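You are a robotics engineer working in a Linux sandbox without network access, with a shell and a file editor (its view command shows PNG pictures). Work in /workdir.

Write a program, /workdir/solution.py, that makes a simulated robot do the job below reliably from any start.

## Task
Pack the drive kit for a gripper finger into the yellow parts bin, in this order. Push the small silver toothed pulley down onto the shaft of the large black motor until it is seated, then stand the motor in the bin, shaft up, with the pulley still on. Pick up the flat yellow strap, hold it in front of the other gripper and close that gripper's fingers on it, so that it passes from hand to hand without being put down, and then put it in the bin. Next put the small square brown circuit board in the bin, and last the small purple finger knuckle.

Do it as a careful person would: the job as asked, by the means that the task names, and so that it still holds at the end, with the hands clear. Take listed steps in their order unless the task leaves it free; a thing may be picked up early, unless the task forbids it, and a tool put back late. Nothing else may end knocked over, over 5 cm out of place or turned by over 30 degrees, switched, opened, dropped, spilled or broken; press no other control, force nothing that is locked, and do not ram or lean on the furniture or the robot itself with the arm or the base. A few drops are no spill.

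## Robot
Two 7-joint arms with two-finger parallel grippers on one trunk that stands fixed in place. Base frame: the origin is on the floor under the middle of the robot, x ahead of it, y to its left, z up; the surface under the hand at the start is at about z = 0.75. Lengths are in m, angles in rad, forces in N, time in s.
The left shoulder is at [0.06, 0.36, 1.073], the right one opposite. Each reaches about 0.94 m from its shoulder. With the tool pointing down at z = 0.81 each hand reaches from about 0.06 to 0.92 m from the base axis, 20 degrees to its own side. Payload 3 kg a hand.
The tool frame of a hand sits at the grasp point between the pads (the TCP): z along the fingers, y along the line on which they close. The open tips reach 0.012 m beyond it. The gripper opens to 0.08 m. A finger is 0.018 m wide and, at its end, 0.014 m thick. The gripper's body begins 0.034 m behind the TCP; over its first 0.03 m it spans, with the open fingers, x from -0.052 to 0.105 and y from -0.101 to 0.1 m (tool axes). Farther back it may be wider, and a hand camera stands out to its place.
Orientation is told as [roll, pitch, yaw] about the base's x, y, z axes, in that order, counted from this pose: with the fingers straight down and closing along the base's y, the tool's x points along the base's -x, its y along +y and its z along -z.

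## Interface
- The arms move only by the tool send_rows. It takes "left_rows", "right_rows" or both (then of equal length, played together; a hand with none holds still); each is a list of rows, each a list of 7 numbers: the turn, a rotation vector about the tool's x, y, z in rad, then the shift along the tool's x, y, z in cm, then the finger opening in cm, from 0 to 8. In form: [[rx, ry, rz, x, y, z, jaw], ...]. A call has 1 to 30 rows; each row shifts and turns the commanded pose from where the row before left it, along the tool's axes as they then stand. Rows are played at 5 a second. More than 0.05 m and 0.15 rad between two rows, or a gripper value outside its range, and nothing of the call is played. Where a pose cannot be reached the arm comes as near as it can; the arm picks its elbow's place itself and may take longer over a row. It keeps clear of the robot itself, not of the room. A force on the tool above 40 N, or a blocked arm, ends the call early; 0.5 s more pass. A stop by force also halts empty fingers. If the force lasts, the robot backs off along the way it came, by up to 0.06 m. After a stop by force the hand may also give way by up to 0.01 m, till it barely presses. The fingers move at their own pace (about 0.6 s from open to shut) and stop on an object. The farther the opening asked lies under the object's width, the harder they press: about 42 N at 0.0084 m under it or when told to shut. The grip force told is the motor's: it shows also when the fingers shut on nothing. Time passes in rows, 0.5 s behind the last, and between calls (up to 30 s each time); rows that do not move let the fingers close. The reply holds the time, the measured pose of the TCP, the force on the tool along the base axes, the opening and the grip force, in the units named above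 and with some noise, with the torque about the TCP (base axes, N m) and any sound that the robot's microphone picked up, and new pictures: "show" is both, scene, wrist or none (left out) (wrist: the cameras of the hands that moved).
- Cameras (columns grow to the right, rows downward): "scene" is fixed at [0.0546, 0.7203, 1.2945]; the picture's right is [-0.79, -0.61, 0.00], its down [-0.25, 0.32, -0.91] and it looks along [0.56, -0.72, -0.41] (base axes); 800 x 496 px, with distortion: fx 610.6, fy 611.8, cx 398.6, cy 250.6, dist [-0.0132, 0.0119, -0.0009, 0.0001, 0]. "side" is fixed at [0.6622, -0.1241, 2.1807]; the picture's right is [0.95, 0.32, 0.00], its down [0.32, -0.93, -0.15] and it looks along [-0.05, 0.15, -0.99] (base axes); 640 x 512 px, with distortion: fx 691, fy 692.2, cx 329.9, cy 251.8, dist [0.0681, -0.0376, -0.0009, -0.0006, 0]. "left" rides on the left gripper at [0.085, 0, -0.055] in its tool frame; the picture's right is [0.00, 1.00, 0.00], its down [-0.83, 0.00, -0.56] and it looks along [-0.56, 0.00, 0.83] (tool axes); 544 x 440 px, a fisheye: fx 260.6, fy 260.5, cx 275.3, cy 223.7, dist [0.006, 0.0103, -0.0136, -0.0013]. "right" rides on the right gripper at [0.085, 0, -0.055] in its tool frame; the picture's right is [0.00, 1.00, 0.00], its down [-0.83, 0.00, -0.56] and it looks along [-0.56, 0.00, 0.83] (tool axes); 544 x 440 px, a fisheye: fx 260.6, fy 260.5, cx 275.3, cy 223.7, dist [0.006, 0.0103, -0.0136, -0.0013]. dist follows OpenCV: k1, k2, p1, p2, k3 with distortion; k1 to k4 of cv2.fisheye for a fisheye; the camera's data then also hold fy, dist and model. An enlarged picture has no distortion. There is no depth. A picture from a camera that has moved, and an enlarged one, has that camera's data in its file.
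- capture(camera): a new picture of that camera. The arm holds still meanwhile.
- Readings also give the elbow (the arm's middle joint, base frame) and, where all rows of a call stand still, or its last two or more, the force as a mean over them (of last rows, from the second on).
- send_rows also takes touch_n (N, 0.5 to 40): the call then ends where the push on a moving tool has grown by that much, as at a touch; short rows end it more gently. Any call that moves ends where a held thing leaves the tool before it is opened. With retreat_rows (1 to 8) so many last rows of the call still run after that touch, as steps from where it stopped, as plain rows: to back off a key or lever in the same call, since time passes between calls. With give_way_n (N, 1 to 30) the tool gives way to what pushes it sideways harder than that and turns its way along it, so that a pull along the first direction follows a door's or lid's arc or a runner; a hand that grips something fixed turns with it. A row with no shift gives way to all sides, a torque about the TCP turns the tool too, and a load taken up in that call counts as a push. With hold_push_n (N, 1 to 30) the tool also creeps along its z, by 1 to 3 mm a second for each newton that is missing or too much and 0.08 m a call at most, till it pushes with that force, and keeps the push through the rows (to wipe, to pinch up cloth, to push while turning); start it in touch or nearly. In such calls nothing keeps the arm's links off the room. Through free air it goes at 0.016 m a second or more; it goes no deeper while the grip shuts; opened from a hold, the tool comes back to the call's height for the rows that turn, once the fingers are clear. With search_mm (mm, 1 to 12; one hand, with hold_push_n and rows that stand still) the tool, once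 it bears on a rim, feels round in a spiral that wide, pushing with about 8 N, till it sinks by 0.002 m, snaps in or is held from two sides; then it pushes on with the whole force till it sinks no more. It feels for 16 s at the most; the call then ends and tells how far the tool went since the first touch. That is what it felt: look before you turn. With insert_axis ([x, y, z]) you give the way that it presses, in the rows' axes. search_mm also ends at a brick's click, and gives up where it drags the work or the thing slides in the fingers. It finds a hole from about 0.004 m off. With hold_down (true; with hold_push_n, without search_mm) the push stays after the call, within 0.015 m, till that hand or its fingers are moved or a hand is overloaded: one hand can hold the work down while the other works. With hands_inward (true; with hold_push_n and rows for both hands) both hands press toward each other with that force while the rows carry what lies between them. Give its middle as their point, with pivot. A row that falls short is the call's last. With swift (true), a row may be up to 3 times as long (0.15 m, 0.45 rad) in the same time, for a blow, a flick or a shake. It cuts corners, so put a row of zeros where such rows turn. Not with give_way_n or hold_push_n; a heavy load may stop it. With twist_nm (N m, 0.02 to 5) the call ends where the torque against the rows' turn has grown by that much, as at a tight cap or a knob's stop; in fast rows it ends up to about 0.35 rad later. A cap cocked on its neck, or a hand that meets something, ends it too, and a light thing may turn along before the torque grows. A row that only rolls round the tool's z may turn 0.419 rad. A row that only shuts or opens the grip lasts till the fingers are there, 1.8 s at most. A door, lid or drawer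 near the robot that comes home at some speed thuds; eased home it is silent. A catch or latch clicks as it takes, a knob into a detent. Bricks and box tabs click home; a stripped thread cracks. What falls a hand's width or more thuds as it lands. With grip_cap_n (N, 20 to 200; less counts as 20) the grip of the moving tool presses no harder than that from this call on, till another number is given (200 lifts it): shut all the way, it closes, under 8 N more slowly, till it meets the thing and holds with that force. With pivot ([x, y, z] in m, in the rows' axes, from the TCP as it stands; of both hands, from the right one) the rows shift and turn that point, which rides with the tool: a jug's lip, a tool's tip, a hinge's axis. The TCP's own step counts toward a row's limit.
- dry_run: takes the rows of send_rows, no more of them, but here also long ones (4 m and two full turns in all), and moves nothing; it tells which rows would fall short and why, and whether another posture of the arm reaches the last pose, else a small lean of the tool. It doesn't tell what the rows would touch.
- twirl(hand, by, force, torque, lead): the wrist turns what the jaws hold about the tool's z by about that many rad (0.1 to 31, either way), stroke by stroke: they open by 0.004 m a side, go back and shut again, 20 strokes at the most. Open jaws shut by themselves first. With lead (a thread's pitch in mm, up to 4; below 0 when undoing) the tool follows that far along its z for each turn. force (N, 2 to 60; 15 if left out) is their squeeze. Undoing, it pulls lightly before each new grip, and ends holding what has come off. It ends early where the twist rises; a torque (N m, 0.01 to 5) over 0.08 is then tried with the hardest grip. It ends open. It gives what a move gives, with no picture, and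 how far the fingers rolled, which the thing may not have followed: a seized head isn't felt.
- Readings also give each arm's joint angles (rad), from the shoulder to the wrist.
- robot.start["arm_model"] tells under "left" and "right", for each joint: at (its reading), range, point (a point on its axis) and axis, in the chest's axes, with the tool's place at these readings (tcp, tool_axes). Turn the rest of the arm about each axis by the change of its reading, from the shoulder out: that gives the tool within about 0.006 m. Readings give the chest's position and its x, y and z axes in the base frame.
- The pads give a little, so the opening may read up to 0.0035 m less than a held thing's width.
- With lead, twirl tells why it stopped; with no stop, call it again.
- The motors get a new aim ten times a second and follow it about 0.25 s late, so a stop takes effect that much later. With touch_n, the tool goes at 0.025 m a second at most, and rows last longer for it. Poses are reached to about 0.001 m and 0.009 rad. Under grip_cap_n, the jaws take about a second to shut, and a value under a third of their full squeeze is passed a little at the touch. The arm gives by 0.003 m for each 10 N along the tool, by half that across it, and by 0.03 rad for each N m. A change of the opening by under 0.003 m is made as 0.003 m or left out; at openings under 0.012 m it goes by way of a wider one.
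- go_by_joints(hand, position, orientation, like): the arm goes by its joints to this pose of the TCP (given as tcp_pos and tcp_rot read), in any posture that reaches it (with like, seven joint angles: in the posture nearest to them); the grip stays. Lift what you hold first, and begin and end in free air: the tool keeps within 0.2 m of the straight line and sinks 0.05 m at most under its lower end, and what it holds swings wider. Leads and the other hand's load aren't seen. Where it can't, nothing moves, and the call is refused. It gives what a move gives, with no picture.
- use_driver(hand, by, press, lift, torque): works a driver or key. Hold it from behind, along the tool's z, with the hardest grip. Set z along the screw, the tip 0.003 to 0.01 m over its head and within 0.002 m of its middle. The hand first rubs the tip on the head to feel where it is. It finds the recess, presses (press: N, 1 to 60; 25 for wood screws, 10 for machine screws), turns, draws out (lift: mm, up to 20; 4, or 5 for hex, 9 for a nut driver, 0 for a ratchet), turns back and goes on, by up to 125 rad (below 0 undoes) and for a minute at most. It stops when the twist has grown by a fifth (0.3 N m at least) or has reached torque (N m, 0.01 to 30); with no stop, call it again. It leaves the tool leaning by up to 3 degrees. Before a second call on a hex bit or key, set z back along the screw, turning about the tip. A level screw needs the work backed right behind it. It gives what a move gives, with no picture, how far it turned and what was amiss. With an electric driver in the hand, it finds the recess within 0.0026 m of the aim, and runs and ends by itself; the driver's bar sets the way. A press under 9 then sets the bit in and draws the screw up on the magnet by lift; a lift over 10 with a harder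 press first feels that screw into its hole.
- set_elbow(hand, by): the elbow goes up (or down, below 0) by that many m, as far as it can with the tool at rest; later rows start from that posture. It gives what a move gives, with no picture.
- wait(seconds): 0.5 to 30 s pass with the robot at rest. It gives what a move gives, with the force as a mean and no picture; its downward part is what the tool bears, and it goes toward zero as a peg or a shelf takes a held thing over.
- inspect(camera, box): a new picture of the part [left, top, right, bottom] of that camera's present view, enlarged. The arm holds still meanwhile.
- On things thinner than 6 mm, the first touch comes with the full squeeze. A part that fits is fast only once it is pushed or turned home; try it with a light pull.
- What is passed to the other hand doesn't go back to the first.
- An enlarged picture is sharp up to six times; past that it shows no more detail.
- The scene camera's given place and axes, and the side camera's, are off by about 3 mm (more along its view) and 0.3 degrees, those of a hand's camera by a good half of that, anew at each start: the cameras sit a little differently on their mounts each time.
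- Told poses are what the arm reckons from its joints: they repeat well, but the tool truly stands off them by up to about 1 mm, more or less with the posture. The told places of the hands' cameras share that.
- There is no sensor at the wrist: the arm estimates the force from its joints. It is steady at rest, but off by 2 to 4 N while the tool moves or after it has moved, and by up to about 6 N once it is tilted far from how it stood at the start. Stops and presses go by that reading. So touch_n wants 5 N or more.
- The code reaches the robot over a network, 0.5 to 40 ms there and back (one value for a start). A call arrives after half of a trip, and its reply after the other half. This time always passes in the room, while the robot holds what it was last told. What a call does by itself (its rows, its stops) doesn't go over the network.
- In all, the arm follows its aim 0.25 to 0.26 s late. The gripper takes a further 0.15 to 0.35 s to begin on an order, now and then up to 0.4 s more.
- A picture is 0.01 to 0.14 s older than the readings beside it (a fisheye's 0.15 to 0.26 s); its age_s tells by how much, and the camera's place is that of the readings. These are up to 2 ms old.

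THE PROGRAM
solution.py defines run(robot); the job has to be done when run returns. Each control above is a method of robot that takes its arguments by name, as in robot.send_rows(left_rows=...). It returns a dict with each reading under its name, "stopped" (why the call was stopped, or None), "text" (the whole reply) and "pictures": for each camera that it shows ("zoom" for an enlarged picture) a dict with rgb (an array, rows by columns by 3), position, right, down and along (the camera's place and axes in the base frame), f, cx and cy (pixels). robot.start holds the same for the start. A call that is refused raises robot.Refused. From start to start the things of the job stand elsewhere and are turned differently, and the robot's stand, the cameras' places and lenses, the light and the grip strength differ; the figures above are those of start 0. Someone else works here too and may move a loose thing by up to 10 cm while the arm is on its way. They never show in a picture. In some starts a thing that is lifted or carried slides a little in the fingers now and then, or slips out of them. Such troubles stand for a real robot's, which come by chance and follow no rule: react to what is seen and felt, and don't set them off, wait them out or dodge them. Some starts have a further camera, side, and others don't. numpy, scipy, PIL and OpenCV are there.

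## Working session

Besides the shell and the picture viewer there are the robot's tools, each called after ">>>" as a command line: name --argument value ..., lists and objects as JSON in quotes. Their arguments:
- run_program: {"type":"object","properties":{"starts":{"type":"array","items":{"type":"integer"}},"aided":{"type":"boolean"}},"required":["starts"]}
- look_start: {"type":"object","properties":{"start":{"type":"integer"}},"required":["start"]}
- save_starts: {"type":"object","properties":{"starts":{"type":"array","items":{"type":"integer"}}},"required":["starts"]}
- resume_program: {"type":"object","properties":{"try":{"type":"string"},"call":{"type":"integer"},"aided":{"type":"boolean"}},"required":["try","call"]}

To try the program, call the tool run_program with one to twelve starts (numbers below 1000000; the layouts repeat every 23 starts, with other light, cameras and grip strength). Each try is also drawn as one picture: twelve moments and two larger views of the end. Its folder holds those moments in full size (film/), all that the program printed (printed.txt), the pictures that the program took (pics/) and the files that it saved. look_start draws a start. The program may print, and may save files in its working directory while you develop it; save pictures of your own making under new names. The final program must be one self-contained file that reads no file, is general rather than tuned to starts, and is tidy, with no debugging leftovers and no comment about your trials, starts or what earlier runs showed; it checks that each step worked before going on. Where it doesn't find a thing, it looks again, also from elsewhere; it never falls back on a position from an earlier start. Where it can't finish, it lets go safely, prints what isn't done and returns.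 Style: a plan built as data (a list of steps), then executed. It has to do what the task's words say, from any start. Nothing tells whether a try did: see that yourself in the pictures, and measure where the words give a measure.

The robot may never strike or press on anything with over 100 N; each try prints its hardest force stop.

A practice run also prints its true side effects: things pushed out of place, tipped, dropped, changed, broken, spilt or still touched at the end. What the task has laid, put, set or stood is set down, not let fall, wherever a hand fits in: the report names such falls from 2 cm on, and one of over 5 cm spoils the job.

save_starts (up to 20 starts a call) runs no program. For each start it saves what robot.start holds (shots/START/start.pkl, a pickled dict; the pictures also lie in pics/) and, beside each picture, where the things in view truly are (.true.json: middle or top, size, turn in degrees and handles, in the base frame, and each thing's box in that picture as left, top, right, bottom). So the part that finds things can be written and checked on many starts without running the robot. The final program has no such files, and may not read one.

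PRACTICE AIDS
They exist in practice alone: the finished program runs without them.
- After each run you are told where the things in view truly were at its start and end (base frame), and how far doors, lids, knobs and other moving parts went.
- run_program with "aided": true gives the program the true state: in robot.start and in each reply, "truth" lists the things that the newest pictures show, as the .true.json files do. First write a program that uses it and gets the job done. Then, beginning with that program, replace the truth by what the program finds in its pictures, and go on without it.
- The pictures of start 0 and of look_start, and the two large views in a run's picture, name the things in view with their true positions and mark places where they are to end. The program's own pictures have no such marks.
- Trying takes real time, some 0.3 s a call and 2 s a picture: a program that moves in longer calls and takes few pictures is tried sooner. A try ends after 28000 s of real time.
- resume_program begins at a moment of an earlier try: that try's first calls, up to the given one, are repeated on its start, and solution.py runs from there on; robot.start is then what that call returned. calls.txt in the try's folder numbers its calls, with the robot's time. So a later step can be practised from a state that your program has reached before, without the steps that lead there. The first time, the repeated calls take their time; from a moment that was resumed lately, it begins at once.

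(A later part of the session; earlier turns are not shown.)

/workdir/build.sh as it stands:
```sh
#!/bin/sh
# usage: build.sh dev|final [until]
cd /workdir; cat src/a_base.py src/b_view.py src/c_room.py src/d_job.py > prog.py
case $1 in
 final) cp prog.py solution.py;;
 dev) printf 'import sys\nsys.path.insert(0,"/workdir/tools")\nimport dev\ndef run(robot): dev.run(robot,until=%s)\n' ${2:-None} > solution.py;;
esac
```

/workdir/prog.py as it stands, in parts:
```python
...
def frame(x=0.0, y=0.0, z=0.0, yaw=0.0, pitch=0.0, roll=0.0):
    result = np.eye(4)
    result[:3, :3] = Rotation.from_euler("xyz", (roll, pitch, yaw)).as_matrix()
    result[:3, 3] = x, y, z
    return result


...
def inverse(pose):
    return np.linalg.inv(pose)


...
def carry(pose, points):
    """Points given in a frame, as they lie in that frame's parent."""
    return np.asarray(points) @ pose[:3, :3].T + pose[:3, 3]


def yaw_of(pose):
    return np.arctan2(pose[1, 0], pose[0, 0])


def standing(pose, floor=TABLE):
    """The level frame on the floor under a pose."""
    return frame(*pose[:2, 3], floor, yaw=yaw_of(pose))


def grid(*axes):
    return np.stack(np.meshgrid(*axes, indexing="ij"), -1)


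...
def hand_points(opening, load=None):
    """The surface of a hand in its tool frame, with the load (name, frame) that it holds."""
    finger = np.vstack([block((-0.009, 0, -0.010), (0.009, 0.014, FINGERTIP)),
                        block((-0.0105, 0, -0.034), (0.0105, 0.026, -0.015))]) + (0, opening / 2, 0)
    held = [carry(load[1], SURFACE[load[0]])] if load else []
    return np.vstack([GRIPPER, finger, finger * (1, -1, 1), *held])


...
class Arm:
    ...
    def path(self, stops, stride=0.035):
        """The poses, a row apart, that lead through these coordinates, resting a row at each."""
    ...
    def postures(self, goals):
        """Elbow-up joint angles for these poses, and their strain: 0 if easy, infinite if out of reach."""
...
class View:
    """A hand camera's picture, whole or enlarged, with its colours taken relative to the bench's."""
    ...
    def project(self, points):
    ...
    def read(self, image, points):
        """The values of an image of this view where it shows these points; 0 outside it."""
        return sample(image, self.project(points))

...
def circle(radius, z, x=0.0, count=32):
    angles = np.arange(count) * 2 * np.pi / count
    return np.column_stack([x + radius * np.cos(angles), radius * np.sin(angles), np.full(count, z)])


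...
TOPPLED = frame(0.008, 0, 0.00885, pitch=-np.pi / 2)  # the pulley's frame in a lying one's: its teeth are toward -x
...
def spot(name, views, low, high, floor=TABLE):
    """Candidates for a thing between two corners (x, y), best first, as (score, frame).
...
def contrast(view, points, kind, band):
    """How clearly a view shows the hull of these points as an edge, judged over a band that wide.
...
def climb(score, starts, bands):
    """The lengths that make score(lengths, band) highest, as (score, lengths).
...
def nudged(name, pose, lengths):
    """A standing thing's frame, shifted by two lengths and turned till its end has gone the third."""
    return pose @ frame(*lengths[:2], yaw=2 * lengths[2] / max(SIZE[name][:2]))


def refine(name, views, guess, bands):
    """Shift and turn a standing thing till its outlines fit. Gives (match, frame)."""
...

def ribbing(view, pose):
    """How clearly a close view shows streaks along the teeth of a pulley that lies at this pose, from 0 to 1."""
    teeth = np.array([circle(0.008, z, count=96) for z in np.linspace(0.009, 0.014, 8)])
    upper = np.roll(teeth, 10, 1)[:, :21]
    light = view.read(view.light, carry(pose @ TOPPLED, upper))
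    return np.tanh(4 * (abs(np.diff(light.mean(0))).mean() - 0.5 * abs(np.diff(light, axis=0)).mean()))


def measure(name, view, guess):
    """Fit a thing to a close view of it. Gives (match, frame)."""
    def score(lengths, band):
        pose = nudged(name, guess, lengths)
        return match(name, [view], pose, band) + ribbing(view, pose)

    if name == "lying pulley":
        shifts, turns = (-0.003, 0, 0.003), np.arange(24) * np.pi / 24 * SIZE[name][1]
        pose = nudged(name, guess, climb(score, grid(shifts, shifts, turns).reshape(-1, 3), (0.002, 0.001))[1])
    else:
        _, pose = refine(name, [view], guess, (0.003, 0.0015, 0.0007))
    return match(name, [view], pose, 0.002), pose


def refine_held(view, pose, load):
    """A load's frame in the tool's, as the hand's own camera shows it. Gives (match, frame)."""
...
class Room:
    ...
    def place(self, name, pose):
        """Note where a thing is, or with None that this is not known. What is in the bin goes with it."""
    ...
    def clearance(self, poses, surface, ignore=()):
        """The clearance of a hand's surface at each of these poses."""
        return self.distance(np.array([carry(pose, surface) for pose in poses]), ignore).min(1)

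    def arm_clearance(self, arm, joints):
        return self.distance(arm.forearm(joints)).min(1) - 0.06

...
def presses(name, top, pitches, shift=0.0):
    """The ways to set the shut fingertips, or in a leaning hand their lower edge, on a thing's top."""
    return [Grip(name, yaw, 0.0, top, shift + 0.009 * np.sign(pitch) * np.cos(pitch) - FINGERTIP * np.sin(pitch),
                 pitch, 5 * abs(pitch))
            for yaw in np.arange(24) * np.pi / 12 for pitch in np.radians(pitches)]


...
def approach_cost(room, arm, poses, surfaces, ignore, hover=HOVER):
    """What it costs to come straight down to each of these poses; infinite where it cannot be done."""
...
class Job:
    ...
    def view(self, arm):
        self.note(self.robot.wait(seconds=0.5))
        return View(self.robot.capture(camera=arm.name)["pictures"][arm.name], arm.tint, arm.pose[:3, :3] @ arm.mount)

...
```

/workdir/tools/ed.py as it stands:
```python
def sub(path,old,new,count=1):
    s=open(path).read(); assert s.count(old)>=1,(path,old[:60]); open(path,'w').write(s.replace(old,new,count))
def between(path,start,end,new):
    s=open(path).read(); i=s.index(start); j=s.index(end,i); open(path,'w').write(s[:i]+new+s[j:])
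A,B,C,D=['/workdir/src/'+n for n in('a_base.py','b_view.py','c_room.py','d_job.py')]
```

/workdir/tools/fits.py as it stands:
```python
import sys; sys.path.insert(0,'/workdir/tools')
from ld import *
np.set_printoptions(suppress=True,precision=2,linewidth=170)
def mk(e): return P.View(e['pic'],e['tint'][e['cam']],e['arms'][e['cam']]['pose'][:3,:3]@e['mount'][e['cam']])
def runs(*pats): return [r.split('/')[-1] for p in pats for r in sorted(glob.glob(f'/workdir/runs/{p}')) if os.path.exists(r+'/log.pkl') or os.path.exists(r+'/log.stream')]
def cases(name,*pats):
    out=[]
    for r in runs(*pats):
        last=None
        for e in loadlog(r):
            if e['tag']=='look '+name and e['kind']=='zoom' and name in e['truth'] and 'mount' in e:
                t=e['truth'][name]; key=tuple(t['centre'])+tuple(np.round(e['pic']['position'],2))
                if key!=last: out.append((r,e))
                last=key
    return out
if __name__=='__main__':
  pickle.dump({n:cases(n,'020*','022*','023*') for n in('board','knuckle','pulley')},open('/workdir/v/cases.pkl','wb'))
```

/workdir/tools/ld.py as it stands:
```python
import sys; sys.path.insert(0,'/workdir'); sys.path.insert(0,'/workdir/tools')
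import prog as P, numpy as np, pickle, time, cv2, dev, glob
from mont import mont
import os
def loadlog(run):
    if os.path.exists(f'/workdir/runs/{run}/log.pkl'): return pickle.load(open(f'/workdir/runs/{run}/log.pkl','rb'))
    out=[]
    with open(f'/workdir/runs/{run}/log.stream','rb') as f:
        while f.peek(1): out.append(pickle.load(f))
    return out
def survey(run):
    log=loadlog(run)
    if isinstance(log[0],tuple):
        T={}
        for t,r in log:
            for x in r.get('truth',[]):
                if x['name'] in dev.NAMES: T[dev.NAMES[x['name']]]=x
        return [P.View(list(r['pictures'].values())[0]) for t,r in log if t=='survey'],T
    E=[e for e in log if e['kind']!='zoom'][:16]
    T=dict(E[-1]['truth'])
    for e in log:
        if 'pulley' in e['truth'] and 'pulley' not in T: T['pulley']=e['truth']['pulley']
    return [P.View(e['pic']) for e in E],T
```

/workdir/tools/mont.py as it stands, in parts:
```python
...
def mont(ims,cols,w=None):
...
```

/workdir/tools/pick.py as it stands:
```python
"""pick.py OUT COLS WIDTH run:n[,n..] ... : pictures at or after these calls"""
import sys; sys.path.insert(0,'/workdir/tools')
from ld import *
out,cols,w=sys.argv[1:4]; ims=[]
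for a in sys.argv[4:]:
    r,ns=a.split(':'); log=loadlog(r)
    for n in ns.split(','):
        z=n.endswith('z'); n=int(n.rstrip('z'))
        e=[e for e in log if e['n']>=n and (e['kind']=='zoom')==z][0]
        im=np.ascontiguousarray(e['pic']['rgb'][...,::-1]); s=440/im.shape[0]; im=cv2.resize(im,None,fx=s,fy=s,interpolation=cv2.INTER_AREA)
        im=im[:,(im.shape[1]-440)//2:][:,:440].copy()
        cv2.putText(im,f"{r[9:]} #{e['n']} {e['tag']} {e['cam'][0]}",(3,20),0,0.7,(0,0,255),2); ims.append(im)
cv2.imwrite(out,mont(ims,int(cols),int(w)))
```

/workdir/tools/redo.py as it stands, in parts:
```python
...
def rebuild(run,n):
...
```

```bash
cd /workdir; grep -v "^.*survey bin" runs/025_start326/full.txt | sed -n 1,16p | cut -c1-190; echo; grep -n "lying\|turned over\|pulley" runs/025_start32[78]/full.txt runs/025_start330/full.txt | grep -v "survey bin" | cut -c14-190; python tools/pick.py v/a.png 4 1600 025_start326:60z,75z,95z 025_start329:70z,80z,95z 025_start330:300,300z 023_start407:300,300z 025_start402:410,392
```

```text
[43s #41] done: survey the bench
[64s #46]        right pulley[-0.3 -0.5 4]
[81s #55]        pulley r  [-0.3  0.   8.7] tilt -0 depth 11.3 moved [-0.3  0.   0.7] err [ 0.5 -0.2  0.6]
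[107s #65] done: pre
[125s #71]        left pulley[-1.2 0.0 1]
[142s #80]        pulley l  [-1.4  0.4  9. ] tilt 0 depth 11.0 moved [-1.4  0.4  1. ] err [0.1 0.2 1. ]
[147s #84]        left motor[-1.9 -0.3 -0]
[148s #87]        pulley l  [-1.4  0.4  9.6] tilt 0 depth 10.5 moved [ 0.  -0.   0.6] err [-0.4 -0.3  1.6]
[158s #91]        thread True 4 calls 10s [-1.5 -0.3  2.7]
[162s #96]        left motor[-1.5 -0.1 -0]
[162s #96] done: slide the pulley onto the motor's shaft
[172s #101]        left motor[-0.9 -1.8 0]
[186s #107] stopped in row 6 (left hand): the force on the tool passed its limit at 41 N (the readings are from after the stop); the commanded 
[188s #108] stopped in row 8 (left hand): the force on the tool passed its limit at 44 N (the readings are from after the stop); the commanded 
[191s #110] press the pulley home: the pulley did not snap home
[264s #159]        left motor[-1.0 -1.7 -0]

t327/full.txt:3:[65s #46]        left pulley[1.6 0.6 -4]
t327/full.txt:4:[78s #50]        left pulley[0.7 1.0 3]
t327/full.txt:5:[96s #59]        pulley l  [-1.4 -0.   8.9] tilt 12 depth 12.8 moved [ 0.6 -0.  -0.5] err [ 2.  -0.4 -0.1]
t327/full.txt:7:[136s #74] slide the pulley onto the motor's shaft: the pulley has been turned over
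t327/full.txt:9:[204s #121]        right lying[ 0.7 -0.1] yaw -99 tilt 90
t327/full.txt:10:[216s #126]        left lying[1.2 1. ] yaw -100 tilt 90
t327/full.txt:11:[260s #145]        right pulley[-2.3 1.5 4]
t327/full.txt:12:[267s #149]        right pulley[-1.6 0.1 -0]
t327/full.txt:13:[283s #158]        pulley r  [-0.6  0.7  8.9] tilt -1 depth 11.2 moved [-0.6  0.7  0.9] err [0.1 0.1 0.8]
t327/full.txt:15:[290s #165]        pulley r  [-0.3  0.9  8.8] tilt -1 depth 11.3 moved [ 0.2  0.1 -0.1] err [0.1 0.9 1. ]
t327/full.txt:18:[302s #174] done: slide the pulley onto the motor's shaft
t327/full.txt:20:[322s #185] done: press the pulley home
t328/full.txt:3:[66s #46]        right pulley[-0.1 1.2 1]
t328/full.txt:4:[84s #55]        pulley r  [0.  0.8 7.8] tilt -0 depth 12.2 moved [ 0.   0.8 -0.2] err [-1.1  0.8 -0.3]
t328/full.txt:6:[115s #69] slide the pulley onto the motor's shaft: the pulley has been turned over
t328/full.txt:8:[191s #116]        left lying[0.6 1.2] yaw -73 tilt 90
t328/full.txt:9:[216s #128] SHIFT lying pulley True inf
t328/full.txt:10:[226s #133]        right lying[-0.5  1.1] yaw -0 tilt 90
t328/full.txt:11:[261s #149]        right pulley[0.8 1.2 4]
t328/full.txt:12:[269s #153]        right pulley[0.4 0.9 3]
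t328/full.txt:13:[286s #162]        pulley r  [-0.2  0.8  7.4] tilt -1 depth 12.7 moved [-0.2  0.8 -0.6] err [-0.6  0.7 -0.1]
t328/full.txt:15:[292s #169]        pulley r  [0.2 0.7 7.1] tilt -1 depth 13.0 moved [ 0.3 -0.1 -0.3] err [-0.3  0.5 -0.2]
t328/full.txt:18:[303s #177] done: slide the pulley onto the motor's shaft
t328/full.txt:20:[322s #188] done: press the pulley home
t330/full.txt:3:[66s #47]        right pulley[-0.7 -0.5 1]
t330/full.txt:4:[83s #56]        pulley r  [0.2 0.  8.1] tilt -0 depth 11.9 moved [0.2 0.  0.1] err [ 1.5 -0.   0.4]
t330/full.txt:6:[104s #65] SHIFT pulley False 0.4
t330/full.txt:7:[136s #70] slide the pulley onto the motor's shaft: the pulley has been turned over
t330/full.txt:9:[209s #119]        right lying[-0.8 -0. ] yaw 90 tilt 90
t330/full.txt:10:[214s #123]        right lying[-0.   0.6] yaw 89 tilt 90
t330/full.txt:11:[241s #139]        right pulley[-0.8 -0.1 -5]
t330/full.txt:12:[247s #143]        right pulley[-1.1 -1.1 -2]
t330/full.txt:13:[262s #152]        pulley r  [ 0.9 -0.1  8.3] tilt -0 depth 11.7 moved [ 0.9 -0.1  0.3] err [ 0.8 -0.5  0.3]
t330/full.txt:15:[266s #154] slide the pulley onto the motor's shaft: the pulley slipped out of the right hand
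t330/full.txt:17:[333s #201]        right pulley[-1.0 -1.0 -3]
t330/full.txt:18:[347s #210]        pulley r  [ 0.4 -1.1  8.3] tilt -1 depth 11.9 moved [ 0.4 -1.1  0.3] err [ 1.4 -1.1 -0.2]
t330/full.txt:20:[353s #217]        pulley r  [ 0.1 -2.2  8.4] tilt -1 depth 11.7 moved [-0.3 -1.1  0.2] err [ 0.7 -1.8  0.7]
t330/full.txt:23:[364s #225] done: slide the pulley onto the motor's shaft
t330/full.txt:25:[381s #236] done: press the pulley home
```

View /workdir/v/a.png

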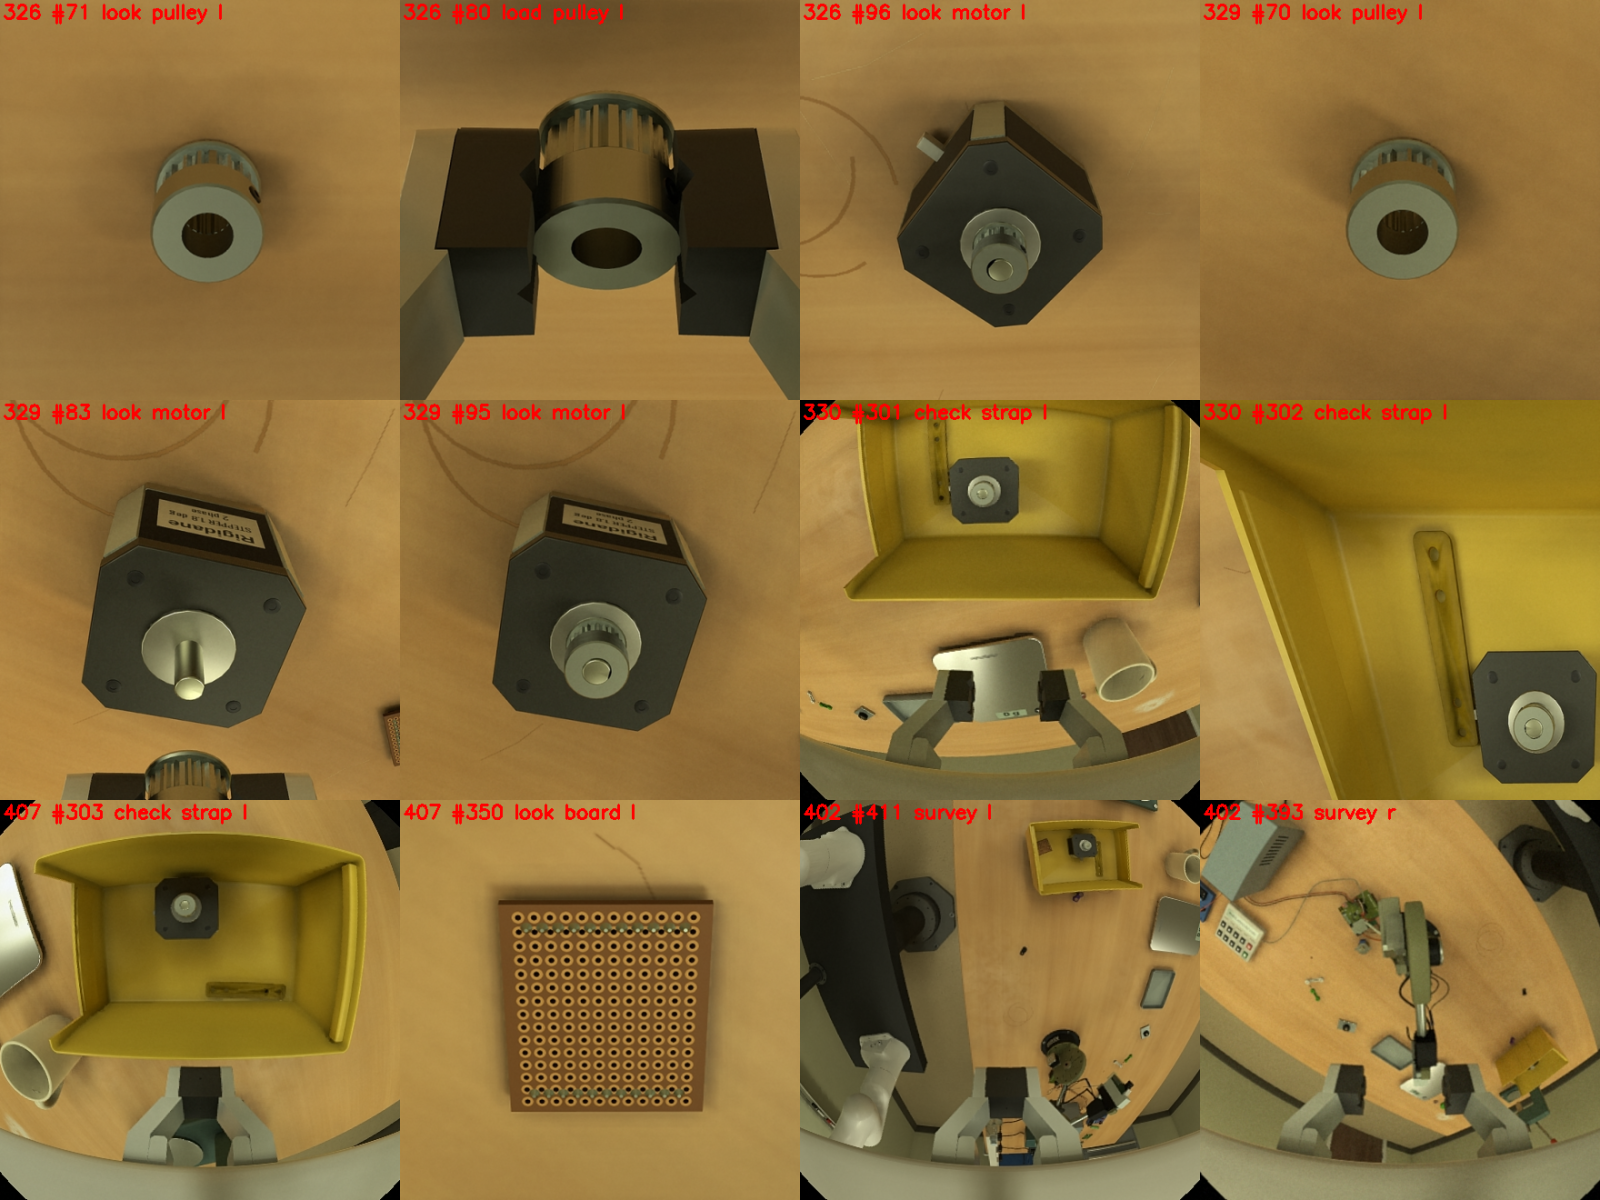

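```bash
cd /workdir && grep -v "survey bin" runs/025_start400/full.txt | sed -n '14,60p' | cut -c1-150; cat > /tmp/a.py <<'E'
import sys; sys.path.insert(0,'/workdir/tools')
from fits import *
L=loadlog('025_start400'); ims=[]
S=[e for e in L if e['tag']=='survey']
G=P.grid(np.arange(.75,.40,-.001),np.arange(.30,-.15,-.001),[.753])[:,:,0]
for i in range(0,len(S),16):
    e=S[i+14]; v=P.View(e['pic']); px=v.project(G).astype(np.float32)
    im=cv2.remap(np.ascontiguousarray(e['pic']['rgb'][...,::-1]),px[...,0],px[...,1],cv2.INTER_CUBIC); cv2.putText(im,f"#{e['n']}",(3,20),0,.7,(0,0,255),2); ims.append(im)
cv2.imwrite('/workdir/v/a.png',mont(ims,3,1350))
E
python /tmp/a.py
```

```text
[152s #96] stand the motor in the bin: the motor slipped out of the left hand
[218s #143]        left motor[0.6 0.2 0]
[246s #155]    release motor left centre 0
[253s #161] done: stand the motor in the bin
[269s #167]        right strap[-1.2 2.6 1]
[290s #179]        strap r  [ 0.1 -1.1 12.1] tilt 22 depth 5.5 moved [ 0.1 -1.1  2.1] err [-0.7 -2.   0.1]
[290s #179] DROP strap [ 0.594 -0.099  0.951]
[300s #180] the held thing left the tool (injected) 
[301s #181] pass the strap from hand to hand: the strap slipped out of the right hand
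[368s #228]        right strap[-1.0 0.1 0]
[387s #240]        strap r  [-31.2   0.3  -2.2] tilt 24 depth 6.2 moved [-0.2  0.3  1.7] err [-0.8  1.1  0.1]
[402s #246]        strap r  [-31.1   0.6  -1.9] tilt 29 depth 3.6 moved [0.1 0.3 0.3] err [-0.2  1.7  0.8]
[434s #255] done: pass the strap from hand to hand
[451s #262]    release strap left centre 17
[457s #268] done: put the strap in the bin
[498s #273]        right board[-1.3 2.5 0]
[503s #277]        right board[-1.5 1.2 0]
[516s #286]        board r  [-7.3  0.6 10.6] tilt -0 depth 3.4 moved [-0.3  0.6  0.6] err [-0.1  1.4  0.2]
[527s #292] SHIFT board True 8.0
[548s #297]        left board[-1.3 0.6 -1]
[568s #309]        board l  [-10.8  -1.3   9. ] tilt 10 depth 4.6 moved [-0.4 -1.3  2.6] err [-1.4 -1.1  1. ]
[568s #309] DROP board [0.559 0.008 0.964]
[575s #310] the held thing left the tool (injected) 
[577s #311] put the circuit board in the bin: the board slipped out of the left hand
[664s #359]        left board[34.8 -6.8 56]
[678s #368] LOAD board l  [-0.5 -0.3 14.4] tilt -6 depth 0.5 moved [-0.5 -0.3  4.4] err [-1.3 -0.9  3.6]
[688s #374] SHIFT board True 4.3
[699s #378]        left board[1.5 0.6 -1]
[720s #390]        board l  [-12.   -0.6   9.2] tilt 19 depth 3.7 moved [-1.6 -0.6  2.8] err [-2.7 -0.4  1.6]
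[724s #391] stopped in row 10 (left hand): the held thing left the tool; the commanded pose is now the measured one thud
[726s #392] put the circuit board in the bin: the board slipped out of the left hand
[811s #439]        left board[0.5 -0.3 -0]
[824s #448] LOAD board l  [-7.5  0.1 12.7] tilt -1 depth 1.4 moved [-0.5  0.1  2.7] err [-1.3 -0.5  2. ]
[835s #454] SHIFT board True 5.9
[852s #458]        left board[-0.2 0.4 -0]
[872s #470]        board l  [-11.7  -0.    9.8] tilt 20 depth 3.1 moved [-1.3 -0.   3.3] err [-1.9 -0.   2.8]
[894s #478]    release board left centre 22
[901s #483] done: put the circuit board in the bin
[915s #488]        left knuckle[0.2 0.1 -1]
[928s #497]        knuckle l  [-1.3  0.6  7.8] tilt -1 depth 10.4 moved [-1.3  0.6  0.3] err [-1.1  0.4  0.3]
[928s #497] DROP knuckle [0.575 0.112 0.883]
[935s #498] the held thing left the tool (injected) 
[937s #499] put the knuckle in the bin: the knuckle slipped out of the left hand
[1003s #547]        left knuckle[1.1 -0.5 0]
[1015s #556] LOAD knuckle l unclear [0.  0.  7.5] tilt 0 depth 10.5 moved [0. 0. 0.] err [0.8 0.2 1.1]
[1041s #564]    release knuckle left centre 22
[1048s #569] done: put the knuckle in the bin
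```

View /workdir/v/a.png

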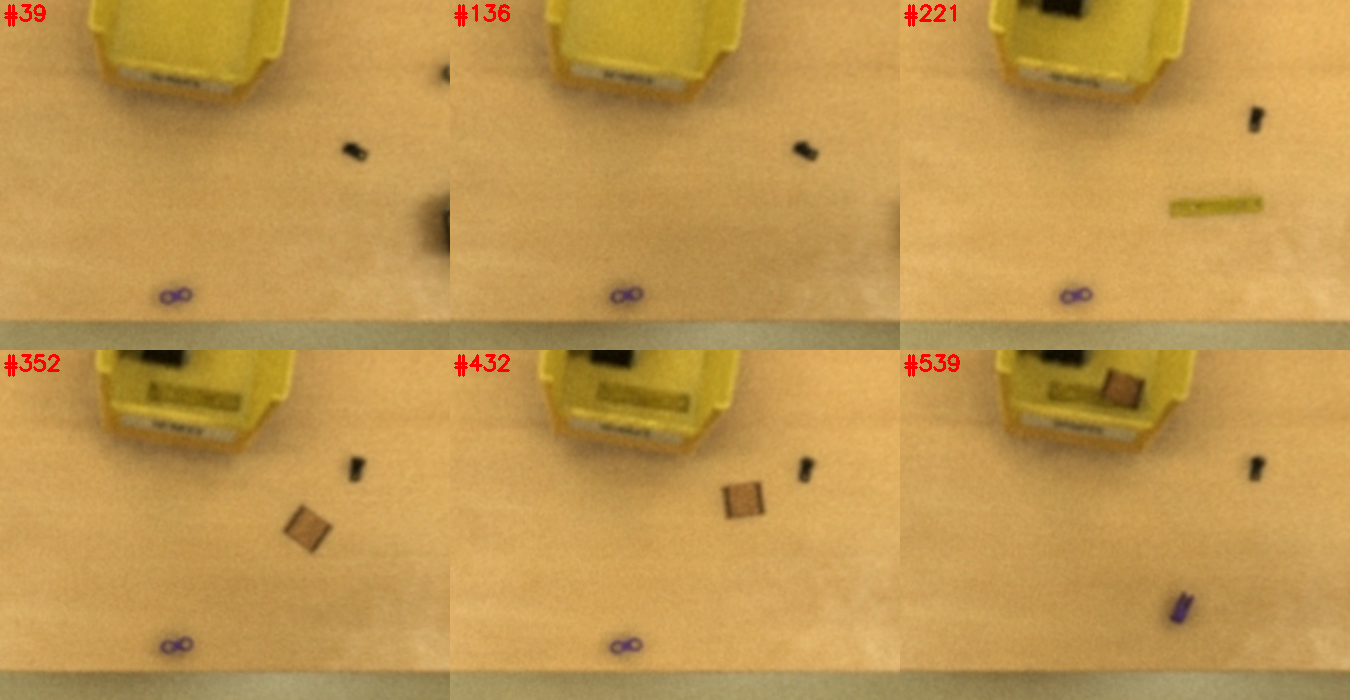

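```bash
cd /workdir && cat > /tmp/e.py <<'E'
import sys; sys.path.insert(0,'/workdir/tools')
from ed import *
between(B,'def ribbing','def measure','''def ribbing(view, pulley):
    """How clearly a close view shows streaks where a pulley in this frame has its teeth, from 0 to 1."""
    x, y, _ = carry(inverse(pulley), view.position)
    teeth = np.array([circle(0.008, z, count=96)[:21] for z in np.linspace(0.009, 0.014, 8)])
    light = view.read(view.light, carry(pulley @ frame(yaw=np.arctan2(y, x) - np.pi * 10 / 48), teeth))
    return np.tanh(4 * (abs(np.diff(light.mean(0))).mean() - 0.5 * abs(np.diff(light, axis=0)).mean()))


''')
sub(B,'ribbing(view, pose)\n','ribbing(view, pose @ TOPPLED)\n')
E
python /tmp/e.py; ./build.sh dev; cat > /tmp/a.py <<'E'
import sys; sys.path.insert(0,'/workdir/tools')
from fits import *
R=[]; S=[]
FL=P.frame(z=.016,pitch=np.pi)
for r in runs('020*','022*','023*','024*','025*'):
    for e in loadlog(r):
        if e['kind']!='zoom' or 'mount' not in e: continue
        if e['tag']=='load pulley':
            a=e['arms'][e['cam']]; v=mk(e); f,h=P.refine_held(v,a['pose'],a['load']); p=a['pose']@(h if f>.68 else a['load'][1])
            R.append((P.ribbing(v,p@FL)-P.ribbing(v,p),P.ribbing(v,p),P.ribbing(v,p@FL),f,e['truth']['pulley']['tilt'],r[4:]+':%d'%e['n']))
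        if e['tag'] in('check strap','check motor'): S.append((r,e))
R.sort(); print(len(R))
for x in R[-9:]: print('%.2f up %.2f down %.2f fit %.2f tilt %d %s'%x)
pickle.dump(S,open('/workdir/v/straps.pkl','wb'))
n='lying pulley'; out=[]
for r,w,e in pickle.load(open('/workdir/v/lying.pkl','rb')):
    W,v=mk(w),mk(e); c=np.array(e['truth']['pulley']['centre'][:2])
    for k in P.PULLEYS:
        g=P.refine(k,[W],P.spot(k,[W],c-.15,c+.15)[0][1],(.003,))[1]; f,p=P.measure(n,v,g); out.append(f"{f:.2f}/{np.degrees(P.yaw_of(p)):.0f}")
print(*out)
E
python /tmp/a.py; cat tools/redo.py
```

```text
87
-0.57 up 0.50 down -0.08 fit 0.83 tilt 0 start111:56
-0.53 up 0.57 down 0.03 fit 0.85 tilt 1 start111:63
-0.51 up 0.31 down -0.20 fit 0.78 tilt 0 start327:59
-0.48 up 0.39 down -0.08 fit 0.80 tilt 0 start309:56
-0.35 up 0.35 down -0.00 fit 0.85 tilt 1 start403:62
0.20 up 0.10 down 0.30 fit 0.86 tilt 180 start326:80
0.26 up 0.10 down 0.36 fit 0.87 tilt 180 start326:87
0.43 up 0.09 down 0.52 fit 0.84 tilt 179 start329:79
0.50 up 0.09 down 0.59 fit 0.87 tilt 180 start329:86
0.60/58 0.59/59 0.72/59 0.72/59 0.58/59 0.58/59 0.24/-123 0.52/57 0.60/57 0.60/56 0.71/57 0.71/57 0.58/6 0.58/7 0.67/5 0.67/5 0.67/6 0.66/5 0.62/3 0.59/6 0.56/3 0.57/3 0.57/7 0.57/7 0.57/66 0.59/65 0.70/65 0.71/66 0.60/66 0.60/65 0.54/66 0.54/66 0.58/65 0.58/65 0.68/64 0.67/65 0.60/16 0.60/16 0.59/18 0.59/19 0.54/14 0.54/15 0.62/15 0.62/15 0.65/15 0.65/15 0.61/17 0.61/17 0.65/45 0.66/45 0.62/45 0.62/45 0.61/-44 0.61/-44 0.63/-42 0.63/-41 0.61/-42 0.60/-42 0.63/-44 0.63/-44 0.66/-42 0.64/-42 0.47/-44 0.49/-42 0.63/93 0.60/93 0.65/93 0.64/94
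"""helpers: rebuild a Job's room from a run's log"""
import sys; sys.path.insert(0,'/workdir/tools')
from ld import *
np.set_printoptions(suppress=True,precision=3,linewidth=170)
def rebuild(run,n):
    log=loadlog(run)
    s=int(run.split('start')[1])
    class R: start=pickle.load(open(f'/workdir/shots/{s%23}/start.pkl','rb'))
    j=P.Job(R)
    E=[e for e in log if e['tag']=='survey'][:16]; later=[e for e in log if e['tag']!='survey'][0]
    V=[P.View(e['pic'],later['tint'][e['cam']],e['arms'][e['cam']]['pose'][:3,:3]@later['mount'][e['cam']]) for e in E]
    for name in P.SIZE: j.room.place(name,P.find(name,V))
    j.room.map_obstacles(V)
    e=[e for e in log if e['n']<=n][-1]; j.room.things=dict(e['things'])
    T=pickle.load(open(f'/workdir/runs/{run}/trace.pkl','rb'))
    for t in T[:n]:
        for a in j.arms: a.note(t['rep'])
    for a in j.arms: a.load=e['arms'][a.name]['load']
    return j,log,V
```

```bash
cd /workdir && cat > /tmp/a.py <<'E'
import sys; sys.path.insert(0,'/workdir/tools')
from redo import *
from fits import mk
j,log,V=rebuild('025_start402',430); room=j.room
print({k:p[:3,3] for k,p in room.things.items()})
n='knuckle'; room.things[n]=place=room.things.get(n,P.frame(.69,.204,.75,np.radians(51))); print(P.carry(P.inverse(room.things['bin']),place[:3,3]))
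for pitch in(0,-15,-28,-35,28,40,48):
    T=P.presses(n,.012,(pitch,),.3*.014); poses=[place@g.pose for g in T]
    c=room.clearance(poses,P.hand_points(.018),(n,)); c0=room.clearance(poses,P.hand_points(0),(n,)); k=c.argmax()
    print(pitch,'clear',np.sort(c)[-3:],c0.max(),'yaw',np.degrees(P.yaw_of(poses[k]@P.FINGERS_DOWN)).round(),[(a.name,a.postures([poses[k]])[1][0].round(2),room.arm_clearance(a,a.postures([poses[k]])[0])[0].round(3),P.approach_cost(room,a,poses,[P.hand_points(.018)]*24,(n,)).min().round(2)) for a in j.arms])
def fit(view,pose):
    def score(lengths, band):
        return np.tanh(6 * P.contrast(view, P.carry(P.nudged("strap", pose, lengths), P.STRAP), "dark", band)[0]).mean()
    starts = P.grid(np.linspace(-0.015, 0.015, 5), np.linspace(-0.021, 0.021, 15), np.linspace(-0.012, 0.012, 7))
    return P.climb(score, starts.reshape(-1, 3), (0.003, 0.0015))[0]
pos=[];neg=[]
for r,e in pickle.load(open('/workdir/v/straps.pkl','rb')):
    v=mk(e)
    if e['tag']=='check strap':
        p=P.standing(e['things']['strap'],.754); pos.append((round(fit(v,p),2),r[9:]))
        b=e['things']['bin']; away=b[:3,1]*.045; neg.append(round(fit(v,P.frame(*away)@p),2))
print(sorted(pos)[:6],sorted(neg)[-10:])
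E
python /tmp/a.py
```

```text
{'bin': array([0.68, 0.31, 0.75]), 'motor': array([0.68, 0.34, 0.75]), 'strap': array([0.74, 0.31, 0.75]), 'knuckle': array([0.69, 0.2 , 0.75])}
[-0.11  0.01  0.  ]
0 clear [0. 0. 0.] 0.0 yaw 51.0 [('left', np.float64(0.0), np.float32(0.046), np.float64(inf)), ('right', np.float64(inf), np.float32(0.074), np.float64(inf))]
-15 clear [0. 0. 0.] 0.0 yaw 51.0 [('left', np.float64(0.0), np.float32(0.037), np.float64(inf)), ('right', np.float64(inf), np.float32(0.055), np.float64(inf))]
-28 clear [0.   0.01 0.01] 0.009457363 yaw 96.0 [('left', np.float64(inf), np.float32(0.076), np.float64(inf)), ('right', np.float64(inf), np.float32(0.09), np.float64(inf))]
-35 clear [0.01 0.02 0.02] 0.019591989 yaw 96.0 [('left', np.float64(inf), np.float32(0.087), np.float64(inf)), ('right', np.float64(0.91), np.float32(0.098), np.float64(0.91))]
28 clear [0. 0. 0.] 0.0018201926 yaw -84.0 [('left', np.float64(0.0), np.float32(0.071), np.float64(inf)), ('right', np.float64(inf), np.float32(0.086), np.float64(inf))]
40 clear [0. 0. 0.] 0.0007370043 yaw -99.0 [('left', np.float64(0.0), np.float32(0.073), np.float64(inf)), ('right', np.float64(inf), np.float32(0.084), np.float64(inf))]
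48 clear [0.01 0.01 0.01] 0.0075821048 yaw -84.0 [('left', np.float64(0.0), np.float32(0.104), np.float64(0.77)), ('right', np.float64(0.79), np.float32(0.09), np.float64(1.56))]
[(np.float64(0.5), '330'), (np.float64(0.65), '307'), (np.float64(0.66), '305'), (np.float64(0.72), '328'), (np.float64(0.79), '400'), (np.float64(0.8), '302')] [np.float64(0.3), np.float64(0.31), np.float64(0.32), np.float64(0.33), np.float64(0.34), np.float64(0.35), np.float64(0.36), np.float64(0.37), np.float64(0.39), np.float64(0.39)]
```

```bash
cd /workdir && cat > /tmp/a.py <<'E'
import pickle,glob,numpy as np,collections
C=collections.Counter()
for f in sorted(glob.glob('/workdir/runs/02[0235]*/trace.pkl')):
    T=pickle.load(open(f,'rb'))
    for i,t in enumerate(T):
        r=t['rep']
        if 'snap' in str(r.get('heard')):
            F=max(abs(r.get(a+'_force',[0,0,0])[2]) for a in('left','right'))
            print(f.split('/')[-2][9:],t['rows'],round(F),'held' if any(t['loads'].values()) else '',(r.get('stopped') or '')[25:75],end=' | ')
E
python /tmp/a.py; grep -h "force stops" runs/*/report.txt 2>/dev/null | head -3; ls runs/021_start200
```

```text
110 10 31   | 111 10 31   | 112 10 31   | 113 10 2 held and): it sank and bears again, or is held from two | 18 10 29   | 5 10 30   | 302 10 30   | 303 10 1 held and): it sank and bears again, or is held from two | 304 10 30   | 305 10 31   | 306 10 29   | 307 10 30   | 309 10 0 held hand): it sank and bears again, or is held from tw | 310 10 29   | 311 10 1 held hand): it sank and bears again, or is held from tw | 312 10 32   | 313 10 31   | 400 10 2 held hand): it sank and bears again, or is held from tw | 401 10 30   | 402 10 29   | 403 10 30   | 404 10 30   | 405 10 31   | 406 10 32   | 407 10 1  and): the force on the tool passed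 its limit at 40 | 306 10 1 held hand): it sank and bears again, or is held from tw | 327 10 30   | 328 10 29   | 330 10 29   | 400 10 30   | 402 10 29   | 405 10 30   | calls.txt
film
film.png
pics
printed.txt
solution.py
```

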